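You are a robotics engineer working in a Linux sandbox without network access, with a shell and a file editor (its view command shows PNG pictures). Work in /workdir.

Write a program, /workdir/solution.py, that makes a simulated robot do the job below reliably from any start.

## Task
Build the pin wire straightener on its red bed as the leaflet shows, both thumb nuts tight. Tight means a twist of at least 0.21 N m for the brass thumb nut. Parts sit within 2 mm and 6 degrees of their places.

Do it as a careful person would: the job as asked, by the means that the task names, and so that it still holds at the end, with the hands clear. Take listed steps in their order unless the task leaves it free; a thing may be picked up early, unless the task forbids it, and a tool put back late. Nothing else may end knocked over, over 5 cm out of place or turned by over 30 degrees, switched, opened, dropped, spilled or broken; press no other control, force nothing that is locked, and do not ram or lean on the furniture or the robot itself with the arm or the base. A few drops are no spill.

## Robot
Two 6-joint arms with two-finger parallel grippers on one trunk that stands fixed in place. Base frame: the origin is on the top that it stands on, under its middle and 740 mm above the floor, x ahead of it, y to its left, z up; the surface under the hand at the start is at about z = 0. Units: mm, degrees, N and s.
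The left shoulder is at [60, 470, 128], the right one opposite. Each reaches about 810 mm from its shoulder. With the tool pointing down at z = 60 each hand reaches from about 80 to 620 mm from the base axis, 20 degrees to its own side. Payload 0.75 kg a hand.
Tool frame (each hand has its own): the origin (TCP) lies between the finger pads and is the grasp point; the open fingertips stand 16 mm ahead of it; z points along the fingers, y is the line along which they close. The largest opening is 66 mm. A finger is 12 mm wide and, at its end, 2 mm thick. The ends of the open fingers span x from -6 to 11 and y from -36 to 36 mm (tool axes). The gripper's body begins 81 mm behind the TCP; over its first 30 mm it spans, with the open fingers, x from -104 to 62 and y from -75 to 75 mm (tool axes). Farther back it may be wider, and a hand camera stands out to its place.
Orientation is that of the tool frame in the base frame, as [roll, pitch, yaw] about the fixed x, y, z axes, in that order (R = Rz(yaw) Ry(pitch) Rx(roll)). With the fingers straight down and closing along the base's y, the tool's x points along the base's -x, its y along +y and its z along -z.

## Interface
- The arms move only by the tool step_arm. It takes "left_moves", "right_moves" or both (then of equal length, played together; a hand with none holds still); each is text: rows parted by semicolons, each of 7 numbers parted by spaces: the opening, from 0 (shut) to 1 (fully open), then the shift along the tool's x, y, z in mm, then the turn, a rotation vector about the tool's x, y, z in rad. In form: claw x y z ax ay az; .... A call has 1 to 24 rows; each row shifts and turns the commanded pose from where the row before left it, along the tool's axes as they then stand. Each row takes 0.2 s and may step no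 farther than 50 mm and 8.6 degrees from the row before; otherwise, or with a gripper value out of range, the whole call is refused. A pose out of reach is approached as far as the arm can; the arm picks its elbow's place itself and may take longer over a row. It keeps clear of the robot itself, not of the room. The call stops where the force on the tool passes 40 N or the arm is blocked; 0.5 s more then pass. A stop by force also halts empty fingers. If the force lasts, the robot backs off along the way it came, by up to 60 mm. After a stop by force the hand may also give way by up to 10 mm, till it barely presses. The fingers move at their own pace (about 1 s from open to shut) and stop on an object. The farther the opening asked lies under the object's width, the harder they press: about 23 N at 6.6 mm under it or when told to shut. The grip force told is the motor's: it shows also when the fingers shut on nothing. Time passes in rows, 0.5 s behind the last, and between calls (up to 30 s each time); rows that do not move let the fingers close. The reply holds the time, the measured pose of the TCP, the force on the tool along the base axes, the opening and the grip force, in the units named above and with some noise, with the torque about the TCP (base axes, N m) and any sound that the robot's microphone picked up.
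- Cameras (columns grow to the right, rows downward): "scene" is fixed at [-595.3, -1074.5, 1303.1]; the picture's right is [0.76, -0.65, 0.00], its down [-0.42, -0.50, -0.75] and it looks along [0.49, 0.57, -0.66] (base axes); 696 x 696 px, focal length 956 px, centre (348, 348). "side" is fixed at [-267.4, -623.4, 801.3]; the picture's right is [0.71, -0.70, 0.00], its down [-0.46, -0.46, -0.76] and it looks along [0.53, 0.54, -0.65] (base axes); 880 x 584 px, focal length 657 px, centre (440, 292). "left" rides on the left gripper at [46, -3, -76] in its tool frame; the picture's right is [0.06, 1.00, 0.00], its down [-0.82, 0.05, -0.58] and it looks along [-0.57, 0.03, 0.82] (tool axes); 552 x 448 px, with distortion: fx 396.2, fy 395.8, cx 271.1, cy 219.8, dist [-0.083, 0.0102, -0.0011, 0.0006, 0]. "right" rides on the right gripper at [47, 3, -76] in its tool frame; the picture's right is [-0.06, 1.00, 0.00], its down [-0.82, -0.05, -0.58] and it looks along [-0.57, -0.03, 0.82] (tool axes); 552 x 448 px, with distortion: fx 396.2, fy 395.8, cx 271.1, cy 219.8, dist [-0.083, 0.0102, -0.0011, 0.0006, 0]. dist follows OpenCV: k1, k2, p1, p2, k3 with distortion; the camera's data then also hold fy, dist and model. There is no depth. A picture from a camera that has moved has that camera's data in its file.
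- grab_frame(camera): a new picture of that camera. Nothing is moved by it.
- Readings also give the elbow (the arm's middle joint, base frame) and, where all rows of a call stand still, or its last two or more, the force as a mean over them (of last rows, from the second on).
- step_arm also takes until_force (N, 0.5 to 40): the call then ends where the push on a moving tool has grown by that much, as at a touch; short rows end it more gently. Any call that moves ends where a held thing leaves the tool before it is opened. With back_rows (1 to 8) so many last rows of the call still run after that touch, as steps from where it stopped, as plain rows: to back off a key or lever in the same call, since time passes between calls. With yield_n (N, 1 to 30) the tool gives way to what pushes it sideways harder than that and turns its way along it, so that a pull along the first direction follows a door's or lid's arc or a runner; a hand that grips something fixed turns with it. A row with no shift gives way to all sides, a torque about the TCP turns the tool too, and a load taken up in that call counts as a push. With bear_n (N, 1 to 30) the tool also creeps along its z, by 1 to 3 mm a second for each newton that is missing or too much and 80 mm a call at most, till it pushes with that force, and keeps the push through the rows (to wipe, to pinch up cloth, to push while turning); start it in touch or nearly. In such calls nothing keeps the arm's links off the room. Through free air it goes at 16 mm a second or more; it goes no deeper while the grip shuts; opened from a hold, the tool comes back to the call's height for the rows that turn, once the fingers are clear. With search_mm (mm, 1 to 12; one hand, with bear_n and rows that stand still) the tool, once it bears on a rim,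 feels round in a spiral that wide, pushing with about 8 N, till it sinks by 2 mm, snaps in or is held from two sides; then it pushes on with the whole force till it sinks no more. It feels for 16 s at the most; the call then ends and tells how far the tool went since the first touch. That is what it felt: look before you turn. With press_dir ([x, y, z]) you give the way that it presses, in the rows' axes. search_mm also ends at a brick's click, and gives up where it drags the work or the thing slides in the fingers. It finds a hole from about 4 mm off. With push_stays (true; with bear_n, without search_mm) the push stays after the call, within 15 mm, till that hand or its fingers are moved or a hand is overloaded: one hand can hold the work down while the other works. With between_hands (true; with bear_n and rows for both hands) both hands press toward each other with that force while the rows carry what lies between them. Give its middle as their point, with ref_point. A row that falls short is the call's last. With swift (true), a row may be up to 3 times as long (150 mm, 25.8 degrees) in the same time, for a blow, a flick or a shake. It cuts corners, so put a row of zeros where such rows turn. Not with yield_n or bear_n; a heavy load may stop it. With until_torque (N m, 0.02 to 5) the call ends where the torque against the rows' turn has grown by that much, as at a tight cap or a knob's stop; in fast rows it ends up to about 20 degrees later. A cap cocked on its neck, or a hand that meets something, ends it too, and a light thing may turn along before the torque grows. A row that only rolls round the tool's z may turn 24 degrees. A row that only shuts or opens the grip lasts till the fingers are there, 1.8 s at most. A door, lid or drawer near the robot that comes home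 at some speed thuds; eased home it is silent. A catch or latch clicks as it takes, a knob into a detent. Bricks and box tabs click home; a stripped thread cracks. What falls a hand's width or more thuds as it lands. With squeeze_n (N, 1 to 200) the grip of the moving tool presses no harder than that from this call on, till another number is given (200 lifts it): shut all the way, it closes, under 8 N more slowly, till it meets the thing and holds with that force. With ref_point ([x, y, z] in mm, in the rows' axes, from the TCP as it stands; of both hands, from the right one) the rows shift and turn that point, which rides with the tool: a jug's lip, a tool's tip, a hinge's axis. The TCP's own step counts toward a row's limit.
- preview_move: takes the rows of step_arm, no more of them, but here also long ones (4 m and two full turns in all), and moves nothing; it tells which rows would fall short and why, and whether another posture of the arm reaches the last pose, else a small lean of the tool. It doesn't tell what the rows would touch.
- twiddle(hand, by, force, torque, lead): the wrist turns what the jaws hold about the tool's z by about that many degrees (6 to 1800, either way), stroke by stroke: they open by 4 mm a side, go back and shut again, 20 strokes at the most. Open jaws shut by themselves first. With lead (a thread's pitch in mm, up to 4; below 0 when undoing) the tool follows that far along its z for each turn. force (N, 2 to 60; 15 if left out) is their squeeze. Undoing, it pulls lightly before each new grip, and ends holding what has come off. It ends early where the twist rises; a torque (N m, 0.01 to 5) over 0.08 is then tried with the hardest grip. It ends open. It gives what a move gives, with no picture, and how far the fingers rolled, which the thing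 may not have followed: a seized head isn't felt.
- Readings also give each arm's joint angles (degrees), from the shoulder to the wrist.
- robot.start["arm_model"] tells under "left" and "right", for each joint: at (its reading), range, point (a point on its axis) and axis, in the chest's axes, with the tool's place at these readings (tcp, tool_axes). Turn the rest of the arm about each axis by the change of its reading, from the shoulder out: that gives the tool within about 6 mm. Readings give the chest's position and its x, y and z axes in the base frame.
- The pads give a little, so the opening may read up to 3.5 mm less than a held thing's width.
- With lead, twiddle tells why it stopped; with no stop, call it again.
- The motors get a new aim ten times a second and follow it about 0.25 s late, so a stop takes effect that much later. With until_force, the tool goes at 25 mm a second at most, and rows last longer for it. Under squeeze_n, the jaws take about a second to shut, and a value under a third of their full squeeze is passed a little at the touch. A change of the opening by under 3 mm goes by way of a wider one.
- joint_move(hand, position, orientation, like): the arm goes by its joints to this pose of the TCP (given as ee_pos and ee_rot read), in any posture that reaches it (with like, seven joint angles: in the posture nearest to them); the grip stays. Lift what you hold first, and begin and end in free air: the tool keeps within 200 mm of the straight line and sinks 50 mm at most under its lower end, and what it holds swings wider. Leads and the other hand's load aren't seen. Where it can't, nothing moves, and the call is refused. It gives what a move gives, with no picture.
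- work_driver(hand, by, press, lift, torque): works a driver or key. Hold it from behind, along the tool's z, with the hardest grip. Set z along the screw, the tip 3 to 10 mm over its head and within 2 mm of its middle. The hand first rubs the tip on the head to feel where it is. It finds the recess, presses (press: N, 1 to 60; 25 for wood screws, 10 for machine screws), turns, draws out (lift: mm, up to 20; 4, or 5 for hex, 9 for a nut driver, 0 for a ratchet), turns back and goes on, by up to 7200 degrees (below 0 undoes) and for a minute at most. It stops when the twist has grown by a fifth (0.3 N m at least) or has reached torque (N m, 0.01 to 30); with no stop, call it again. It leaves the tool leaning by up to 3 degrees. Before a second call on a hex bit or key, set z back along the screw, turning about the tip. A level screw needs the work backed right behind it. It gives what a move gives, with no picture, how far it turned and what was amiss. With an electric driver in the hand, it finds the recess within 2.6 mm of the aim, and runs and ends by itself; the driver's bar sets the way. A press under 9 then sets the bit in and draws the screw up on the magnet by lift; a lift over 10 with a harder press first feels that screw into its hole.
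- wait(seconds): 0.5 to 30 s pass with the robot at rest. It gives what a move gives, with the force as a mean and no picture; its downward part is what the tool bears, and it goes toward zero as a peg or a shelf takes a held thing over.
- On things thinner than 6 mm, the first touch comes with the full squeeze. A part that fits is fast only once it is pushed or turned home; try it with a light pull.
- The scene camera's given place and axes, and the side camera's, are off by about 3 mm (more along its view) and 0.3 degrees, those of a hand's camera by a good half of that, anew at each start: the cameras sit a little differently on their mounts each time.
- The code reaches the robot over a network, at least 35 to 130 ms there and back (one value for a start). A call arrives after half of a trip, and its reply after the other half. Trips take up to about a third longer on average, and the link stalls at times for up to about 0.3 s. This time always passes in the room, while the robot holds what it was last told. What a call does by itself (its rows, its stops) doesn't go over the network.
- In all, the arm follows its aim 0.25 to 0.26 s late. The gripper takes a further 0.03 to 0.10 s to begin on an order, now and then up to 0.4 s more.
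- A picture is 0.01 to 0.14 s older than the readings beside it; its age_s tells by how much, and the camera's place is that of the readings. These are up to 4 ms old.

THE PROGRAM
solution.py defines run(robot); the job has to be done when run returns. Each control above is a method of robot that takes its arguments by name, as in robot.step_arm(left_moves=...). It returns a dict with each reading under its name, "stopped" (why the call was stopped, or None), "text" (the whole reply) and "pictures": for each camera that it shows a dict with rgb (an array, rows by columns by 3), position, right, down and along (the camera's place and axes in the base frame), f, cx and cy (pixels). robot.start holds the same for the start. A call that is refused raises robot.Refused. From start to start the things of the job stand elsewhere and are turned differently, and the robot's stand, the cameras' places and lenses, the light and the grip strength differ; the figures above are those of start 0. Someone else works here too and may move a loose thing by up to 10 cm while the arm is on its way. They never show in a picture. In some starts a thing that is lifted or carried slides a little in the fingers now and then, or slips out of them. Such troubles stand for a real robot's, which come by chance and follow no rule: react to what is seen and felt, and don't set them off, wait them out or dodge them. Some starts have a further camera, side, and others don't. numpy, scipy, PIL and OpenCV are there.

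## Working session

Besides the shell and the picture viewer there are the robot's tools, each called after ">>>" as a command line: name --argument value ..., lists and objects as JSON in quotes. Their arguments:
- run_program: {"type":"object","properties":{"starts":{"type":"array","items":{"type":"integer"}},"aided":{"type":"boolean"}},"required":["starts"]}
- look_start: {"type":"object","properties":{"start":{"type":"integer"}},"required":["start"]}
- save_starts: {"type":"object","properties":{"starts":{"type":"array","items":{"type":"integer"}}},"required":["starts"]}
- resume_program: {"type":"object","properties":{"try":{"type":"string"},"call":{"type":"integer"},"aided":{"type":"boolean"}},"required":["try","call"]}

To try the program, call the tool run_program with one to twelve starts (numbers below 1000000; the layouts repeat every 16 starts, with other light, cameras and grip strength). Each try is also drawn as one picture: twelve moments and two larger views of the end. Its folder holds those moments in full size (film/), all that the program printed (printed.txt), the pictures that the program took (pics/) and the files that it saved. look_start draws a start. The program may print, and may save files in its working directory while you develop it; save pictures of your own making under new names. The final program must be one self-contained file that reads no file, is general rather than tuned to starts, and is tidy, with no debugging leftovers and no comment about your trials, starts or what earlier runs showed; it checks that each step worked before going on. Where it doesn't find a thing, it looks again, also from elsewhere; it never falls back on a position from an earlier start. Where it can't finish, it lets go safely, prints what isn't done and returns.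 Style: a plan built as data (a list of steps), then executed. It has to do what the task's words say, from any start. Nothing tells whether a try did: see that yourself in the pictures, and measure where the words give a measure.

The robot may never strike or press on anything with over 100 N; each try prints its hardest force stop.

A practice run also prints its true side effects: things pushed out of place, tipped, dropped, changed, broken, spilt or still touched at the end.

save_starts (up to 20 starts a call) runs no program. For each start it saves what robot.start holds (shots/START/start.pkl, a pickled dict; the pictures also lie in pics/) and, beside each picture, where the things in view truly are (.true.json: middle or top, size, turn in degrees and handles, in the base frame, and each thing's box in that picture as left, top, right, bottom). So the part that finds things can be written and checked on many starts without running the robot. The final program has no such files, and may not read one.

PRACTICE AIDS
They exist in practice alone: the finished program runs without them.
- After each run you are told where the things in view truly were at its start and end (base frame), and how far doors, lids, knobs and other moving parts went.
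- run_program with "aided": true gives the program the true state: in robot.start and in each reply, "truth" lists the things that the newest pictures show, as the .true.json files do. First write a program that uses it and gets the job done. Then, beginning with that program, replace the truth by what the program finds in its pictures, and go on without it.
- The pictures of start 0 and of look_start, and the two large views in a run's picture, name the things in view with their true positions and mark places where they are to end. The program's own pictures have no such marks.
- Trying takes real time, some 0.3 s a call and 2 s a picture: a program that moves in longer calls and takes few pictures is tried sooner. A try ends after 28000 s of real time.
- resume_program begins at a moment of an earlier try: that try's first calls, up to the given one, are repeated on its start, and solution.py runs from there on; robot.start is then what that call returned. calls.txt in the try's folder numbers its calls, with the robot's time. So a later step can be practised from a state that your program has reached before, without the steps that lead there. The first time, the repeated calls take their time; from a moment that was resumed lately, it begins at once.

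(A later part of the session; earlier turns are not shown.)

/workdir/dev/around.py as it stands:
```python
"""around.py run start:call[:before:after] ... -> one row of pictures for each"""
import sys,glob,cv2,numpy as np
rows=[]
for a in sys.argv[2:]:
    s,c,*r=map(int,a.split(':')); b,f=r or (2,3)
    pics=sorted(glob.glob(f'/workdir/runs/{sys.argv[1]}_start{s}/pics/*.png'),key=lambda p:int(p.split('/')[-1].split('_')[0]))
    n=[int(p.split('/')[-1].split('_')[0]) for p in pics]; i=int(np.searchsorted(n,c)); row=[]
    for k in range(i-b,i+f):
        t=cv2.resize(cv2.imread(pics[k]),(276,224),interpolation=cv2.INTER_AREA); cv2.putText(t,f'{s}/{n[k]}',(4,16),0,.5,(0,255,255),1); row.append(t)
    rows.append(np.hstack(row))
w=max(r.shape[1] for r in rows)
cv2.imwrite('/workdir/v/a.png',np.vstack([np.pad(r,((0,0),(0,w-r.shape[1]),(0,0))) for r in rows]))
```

View /workdir/v/a.png

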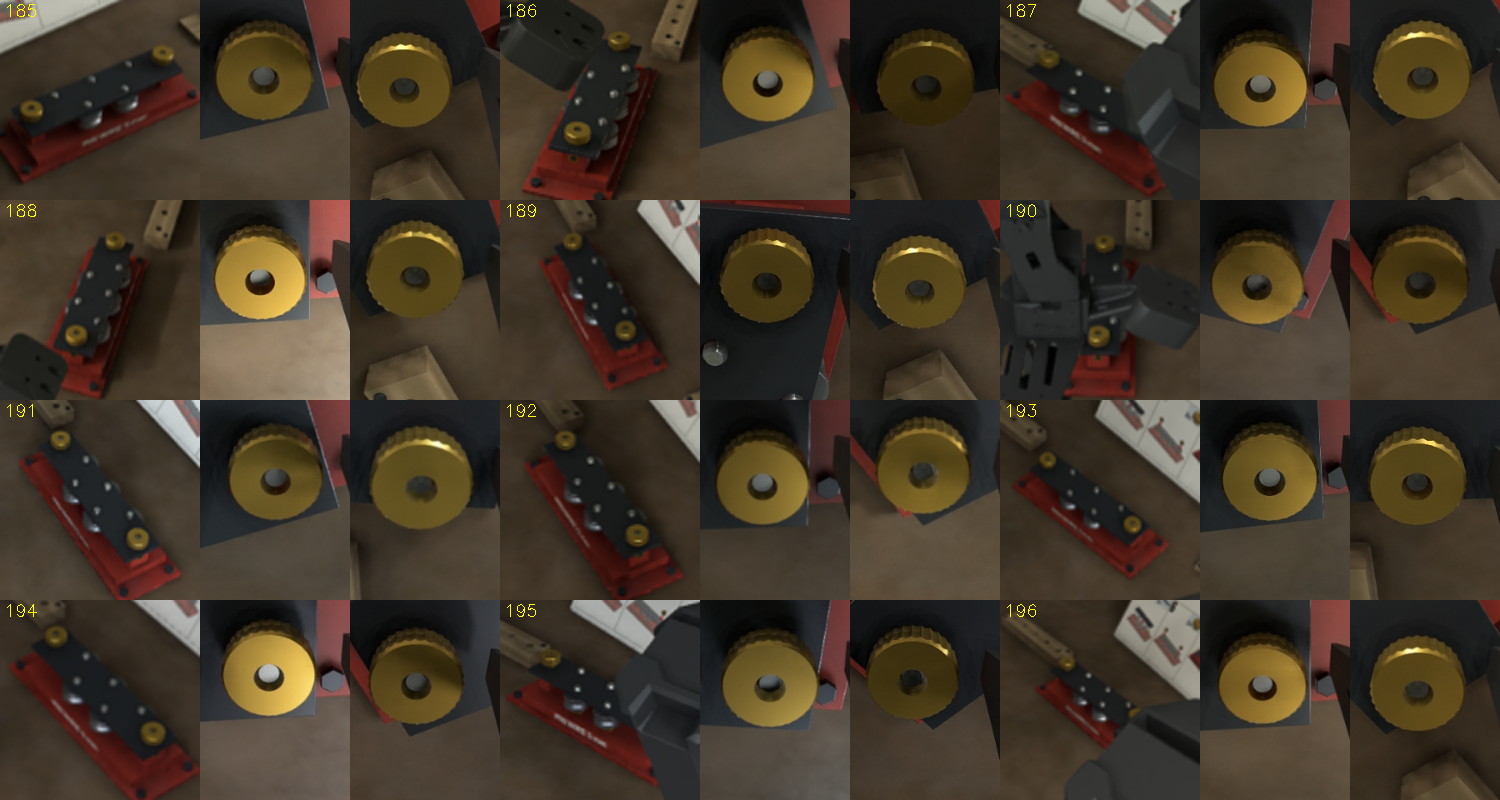

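```bash
cd /workdir && grep -n "def tighten" -A48 solution.py | head -70; grep -n "def twist_home" -A32 solution.py; grep -n "def has_strayed" -A10 solution.py; grep -nE "^TIGHT|TIGHT_ENOUGH" solution.py; sed -n 960,1240p runs/046_start191/calls.txt | cut -c1-150 | head -120
```

```text
2153:    def tighten(self, step):
2154-        """Turn a nut down its stud by strokes of the wrist, looking at its height after each, until it is tight."""
2155-        stud, point, underside = self.goal(step)[:3, 3], UP * FINGER_TIP, step.entry
2156-        arm = min(self.arms, key=lambda arm: norm((stud - arm.shoulder)[:2]) - 100 * self.in_the_way(arm)
2157-                  + 1000 * ~arm.reaches(tool_pose(stud + UP * 60, arm.heading_to(stud)), 20))
2158-
2159-        def tool_at(tips):
2160-            return tool_pose(at_height(stud, tips), arm.heading_to(stud) + WRIST_SWING, 0, point)
2161-
2162-        arm.opening = NUT_OPENING
2163-        self.travel(arm, tool_at(underside + NUT.height + 20))
2164-        underside, twist, strayed = self.nut_height(arm.look(), step, underside), 0.0, False
2165-        for _ in range(15):
2166-            tips = underside + NUT.height - NUT.grip
2167-            self.centre(arm, tool_at, point, tips, 1.0, 9, arm.push + TOUCH)
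2168-            arm.ease()
2169-            arm.set_opening(0)
2170-            arm.rest(2)
2171-            if abs(arm.width - NUT.width + 1) > 3.5:
2172-                arm.set_opening(NUT_OPENING)
2173-                raise Trouble("the fingers did not close on the thumb nut")
2174-            if underside > step.entry - 1:
2175-                # A light push starts the thread.
2176-                self.sink(arm, tool_at, point, tips - 4, 1.5, arm.push + 3)
2177-            # A fast stroke rebounds from its stop, so a nut that is already tight enough only gets a last slow turn.
2178-            start, last_turn = arm.q[5], twist > TIGHT_ENOUGH
2179-            stopped = last_turn or strayed or arm.roll(WRIST_SWING - start, 20, until_torque=0.15)["stopped"]
2180-            underside = max(step.floor, underside - PITCH * (arm.q[5] - start) / 360)
2181-            twist = self.twist_home(arm, stud) if stopped and underside < step.floor + 2 else 0.0
2182-            strayed = self.has_strayed(arm, stud)
2183-            arm.set_opening(NUT_OPENING)
2184-            if strayed:
2185-                arm.lift(NUT.height + 5)
2186-            view = arm.look()
2187-            underside = self.nut_height(view, step, underside)
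2188-            if (last_turn or twist > TIGHT) and underside < step.floor + 1.5:
2189-                self.bench.built(NUT)[-1].pose = self.goal(step)
2190-                arm.lift(LIFT)
2191-                return
2192-            arm.roll(-WRIST_SWING - arm.q[5], 22)
2193-        raise Trouble("the thumb nut does not come tight")
2194-
2195-    # Trying again
2196-
2197-    def attempt(self, action, *arguments, tries=3):
2198-        """Carry out an action that begins with empty hands; after a mishap, clear them and try again."""
2199-        for _ in range(tries):
2200-            try:
2201-                self.clear_hands()
2144:    def twist_home(self, arm, stud):
2145-        """Turn a seated nut on in small steps until the twist is high or the fingers slide; gives the twist reached."""
2146-        twists, most = [0.0, 0.0], 0.0
2147-        while len(twists) < 24 and most < TIGHT and arm.q[5] < JOINT_HIGH[5] - 3 and not self.has_strayed(arm, stud):
2148-            arm.roll(2, 1.1)
2149-            twists.append(arm.twist)
2150-            most = max(most, np.mean(twists[-3:]))
2151-        return most
2152-
2153-    def tighten(self, step):
2154-        """Turn a nut down its stud by strokes of the wrist, looking at its height after each, until it is tight."""
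2155-        stud, point, underside = self.goal(step)[:3, 3], UP * FINGER_TIP, step.entry
2156-        arm = min(self.arms, key=lambda arm: norm((stud - arm.shoulder)[:2]) - 100 * self.in_the_way(arm)
2157-                  + 1000 * ~arm.reaches(tool_pose(stud + UP * 60, arm.heading_to(stud)), 20))
2158-
2159-        def tool_at(tips):
2160-            return tool_pose(at_height(stud, tips), arm.heading_to(stud) + WRIST_SWING, 0, point)
2161-
2162-        arm.opening = NUT_OPENING
2163-        self.travel(arm, tool_at(underside + NUT.height + 20))
2164-        underside, twist, strayed = self.nut_height(arm.look(), step, underside), 0.0, False
2165-        for _ in range(15):
2166-            tips = underside + NUT.height - NUT.grip
2167-            self.centre(arm, tool_at, point, tips, 1.0, 9, arm.push + TOUCH)
2168-            arm.ease()
2169-            arm.set_opening(0)
2170-            arm.rest(2)
2171-            if abs(arm.width - NUT.width + 1) > 3.5:
2172-                arm.set_opening(NUT_OPENING)
2173-                raise Trouble("the fingers did not close on the thumb nut")
2174-            if underside > step.entry - 1:
2175-                # A light push starts the thread.
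2176-                self.sink(arm, tool_at, point, tips - 4, 1.5, arm.push + 3)
2140:    def has_strayed(arm, stud):
2141-        """Whether fingers that slide round a nut have worked their way towards its side."""
2142-        return norm((apply(arm.pose, UP * FINGER_TIP) - stud)[:2]) > 6
2143-
2144-    def twist_home(self, arm, stud):
2145-        """Turn a seated nut on in small steps until the twist is high or the fingers slide; gives the twist reached."""
2146-        twists, most = [0.0, 0.0], 0.0
2147-        while len(twists) < 24 and most < TIGHT and arm.q[5] < JOINT_HIGH[5] - 3 and not self.has_strayed(arm, stud):
2148-            arm.roll(2, 1.1)
2149-            twists.append(arm.twist)
2150-            most = max(most, np.mean(twists[-3:]))
1728:TIGHT, TIGHT_ENOUGH = 0.36, 0.29
2178:            start, last_turn = arm.q[5], twist > TIGHT_ENOUGH
960 1013.3 s step_arm
961 1014.5 s step_arm
962 1015.4 s step_arm
963 1016.7 s step_arm
964 1017.6 s step_arm
965 1018.6 s step_arm
966 1019.6 s step_arm
967 1020.6 s step_arm
968 1021.5 s step_arm
969 1022.5 s step_arm
970 1023.5 s step_arm
971 1024.5 s step_arm
972 1026.0 s step_arm
973 1026.8 s step_arm
974 1026.9 s grab_frame
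975 1027.9 s step_arm
976 1028.7 s step_arm
977 1029.5 s step_arm
978 1030.2 s step_arm
979 1031.0 s step_arm
980 1031.8 s step_arm
981 1032.5 s step_arm
982 1033.7 s step_arm
983 1034.7 s step_arm
984 1035.7 s step_arm
985 1036.7 s step_arm
986 1037.6 s step_arm
987 1038.6 s step_arm
988 1039.6 s step_arm
989 1040.5 s step_arm
990 1041.5 s step_arm
991 1042.5 s step_arm
992 1043.5 s step_arm
993 1044.4 s step_arm
994 1045.4 s step_arm
995 1046.4 s step_arm
996 1047.4 s step_arm
997 1048.3 s step_arm
998 1049.3 s step_arm
999 1050.3 s step_arm
1000 1051.3 s step_arm
1001 1052.2 s step_arm
1002 1053.2 s step_arm
1003 1054.2 s step_arm
1004 1055.2 s step_arm
1005 1056.1 s step_arm
1006 1057.1 s step_arm
1007 1057.9 s step_arm
1008 1058.0 s grab_frame
1009 1059.0 s step_arm
1010 1059.7 s step_arm
1011 1060.5 s step_arm
1012 1061.3 s step_arm
1013 1062.5 s step_arm
1014 1063.4 s step_arm
1015 1064.4 s step_arm
1016 1065.3 s step_arm
1017 1066.3 s step_arm
1018 1067.3 s step_arm
1019 1068.2 s step_arm
1020 1069.2 s step_arm
1021 1070.2 s step_arm
1022 1071.2 s step_arm
1023 1072.2 s step_arm
1024 1073.1 s step_arm
1025 1074.2 s step_arm
1026 1075.1 s step_arm
1027 1076.1 s step_arm
1028 1077.1 s step_arm
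1029 1078.0 s step_arm
1030 1079.0 s step_arm
1031 1080.0 s step_arm
1032 1081.0 s step_arm
1033 1081.9 s step_arm
1034 1082.9 s step_arm
1035 1083.9 s step_arm
1036 1084.8 s step_arm
1037 1085.8 s step_arm
1038 1086.8 s step_arm
1039 1087.6 s step_arm
1040 1087.6 s grab_frame
1041 1088.8 s step_arm
1042 1089.6 s step_arm
1043 1090.4 s step_arm
1044 1091.2 s step_arm
1045 1092.4 s step_arm
1046 1093.3 s step_arm
1047 1094.2 s step_arm
1048 1095.4 s step_arm
1049 1097.0 s step_arm
1050 1097.8 s step_arm
1051 1097.8 s grab_frame
1052 1098.7 s step_arm
1053 1099.4 s step_arm
1054 1100.2 s step_arm
1055 1101.0 s step_arm
1056 1102.2 s step_arm
1057 1103.1 s step_arm
1058 1104.1 s step_arm
1059 1105.1 s step_arm
1060 1106.1 s step_arm
1061 1107.0 s step_arm
1062 1108.0 s step_arm
1063 1109.0 s step_arm
1064 1109.9 s step_arm
1065 1110.9 s step_arm
1066 1111.9 s step_arm
1067 1112.9 s step_arm
1068 1113.9 s step_arm
1069 1114.8 s step_arm
1070 1115.8 s step_arm
1071 1116.8 s step_arm
1072 1117.8 s step_arm
1073 1118.8 s step_arm
1074 1119.7 s step_arm
1075 1120.7 s step_arm
1076 1121.8 s step_arm
1077 1122.8 s step_arm
1078 1123.7 s step_arm
1079 1124.7 s step_arm
```

```bash
cd /workdir && python3 dev/around.py 046 187:662:1:4 188:680:2:3 188:704:1:4 192:845:2:3 194:695:1:4 && cp v/a.png v/b.png && python3 dev/around.py 046 196:315:3:3 196:326:0:6 196:651:1:5 196:799:2:4 196:956:2:4 && cp v/a.png v/c.png && python3 dev/around.py 046 191:965:0:6 191:1107:0:6 191:1341:0:6 189:299:0:5 && cp v/a.png v/d.png; cat dev/t_tight.py; cat build.sh; cat dev/harness.py | head -80
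```

```text
def run(robot):
    global _R
    _R=robot=Proxy(robot); b=Fitter(robot)
    def ang(arm,stud):
        arm.look(); T=[t for t in (_R.truth or []) if 'nut' in t['name'] and norm(np.array(t['centre'][:2])-stud[:2])<25]
        return T and {k:v for k,v in T[0].items() if k in('centre','turn','turned','yaw','turn_deg')} or (_R.truth and [t['name'] for t in _R.truth])
    try:
        b.find_bed(); b.survey()
        for step in make_plan()[15:]:
            b.do(step)
            if step.verb=='tighten':
                stud=b.goal(step)[:3,3]; arm=min(b.arms,key=lambda a:norm(a.pose[:3,3]-stud)); point=UP*FINGER_TIP
                tool_at=lambda z: tool_pose(at_height(stud,z),arm.heading_to(stud)+60,0,point)
                b.travel(arm,tool_at(100)); LOG('TEST angle',ang(arm,stud),_R.truth and list(_R.truth[0]))
                for tq,d in ((0.21,1),(0.25,1),(0.3,1),(0.1,-1),(0.15,-1),(0.2,-1),(0.25,-1)):
                    b.centre(arm,tool_at,point,60,1.0,9,arm.push+TOUCH); arm.ease(); arm.set_opening(0); arm.rest(2); q0=arm.q[5]; m0=arm.twist
                    r=arm.roll(d*23,1.01,until_torque=tq); m1=arm.twist; q1=arm.q[5]; arm.rest(2); m2=arm.twist
                    arm.set_opening(NUT_OPENING); LOG('TEST',tq,d,'stop',bool(r['stopped']),'dq',q1-q0,'M',m0,m1,m2,'grip',r[arm.hand+'_finger_force'],ang(arm,stud))
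                arm.lift(LIFT)
        b.withdraw(); LOG('END')
    except Trouble as e: print('trouble',e)
    except Exception: print('crash'); LOG(traceback.format_exc())
    finally: keep('trace',_T)
#!/bin/bash
cd /workdir; cat src/*.py "$@" > solution.py; python3 -m py_compile solution.py; cp solution.py sol.py

# ---- dev harness
import pickle,time,os,traceback,sys
np.set_printoptions(precision=2,suppress=True,linewidth=190)
_out=None; _R=None
def LOG(*a):
    global _out
    if _out is None: _out=open('out.txt','w')
    print(f'[{_R.n} {_R.t:.0f}]' if _R else '',*[round(float(x),2) if isinstance(x,(float,np.floating)) else x for x in a],file=_out,flush=True)
class Proxy:
    def __init__(s,r,n=0): s.r=r; s.n=n; s.t=0; s.start=r.start; s.Refused=r.Refused; s.pics=0; s._tr=s.truth=None
    def __getattr__(s,k):
        f=getattr(s.r,k)
        def g(**kw):
            rep=f(**kw); s.n+=1; s.t=rep.get('time',s.t); s.truth=rep.get('truth') if rep.get('pictures') else getattr(s,'_tr',None); s._tr=s.truth
            if k not in('step_arm','grab_frame') or rep.get('stopped') or len(kw)>1: LOG('    >',k,{a:b for a,b in kw.items() if 'moves' not in a},'::',rep['text'].split('\n')[0][:300] if not rep.get('stopped') else rep['stopped'])
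            for l in rep['text'].split('\n'):
                if any(w in l for w in('sound','heard','microphone','thud','click','crack')): LOG('    SOUND',l[:200],[k for k in rep if 'sound' in k or 'hear' in k])
            return rep
        return g
def keep(name,obj):
    pickle.dump(obj,open(name+'.pkl','wb'))
def keep_view(tag,v,**extra):
    keep(f'view_{_R.n:04d}_{tag}',dict(picture=v.picture,hand=v.arm.hand,q=v.q,opening=v.opening,errors=v.arm.errors,mount=v.arm.mount,tint=v.arm.tint,shoulder=v.arm.shoulder,links=v.arm.links,truth=_R.truth,**extra))
def checkpoint(b,tag):
    rob=b.robot; b.robot=None
    for a in b.arms: a.robot=None
    views,si=b.views,b.sightings; b.views=[v for v in (next((v for v in views if v.arm is a),None) for a in b.arms) if v]; b.sightings=[]
    def cv(o):
        if isinstance(o,Kind): return ('K',o.name)
    class Pk(pickle.Pickler):
        def persistent_id(s,o): return ('K','up' if o is UPTURNED_NUT else o.name) if isinstance(o,Kind) else ('C',o.__name__) if isinstance(o,type) and o.__name__ in globals() and globals()[o.__name__] is o and o.__name__!='Rotation' else None
    Pk(open(f'ck_{_R.n:04d}_{tag}.pkl','wb')).dump(b); b.robot=rob; b.views,b.sightings=views,si
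    for a in b.arms: a.robot=rob
def restore(path,robot=None):
    class Up(pickle.Unpickler):
        def persistent_load(s,i): return globals()[i[1].replace('Builder','Fitter')] if i[0]=='C' else UPTURNED_NUT if i[1]=='up' else next(k for k in(AXLE,PLATE)+RINGS if k.name==i[1])
    b=Up(open(path,'rb')).load(); b.robot=robot
    for a in b.arms:
        a.robot=robot
        if not hasattr(a,'tint'): a.tint=np.array([1.22,1,.77])
    return b

_T=[]
def TRACE(a,before,aim):
    if _R: _T.append(dict(n=_R.n,t=_R.t,hand=a.hand,q0=before,aim=aim,q=a.q,lag=a.lag,F=a.reply[a.hand+'_contact_force'],M=a.reply[a.hand+'_ft_torque'],w=a.width,held=a.held and a.held.kind.name,j=a.reply[a.hand+'_joint angles']))
```

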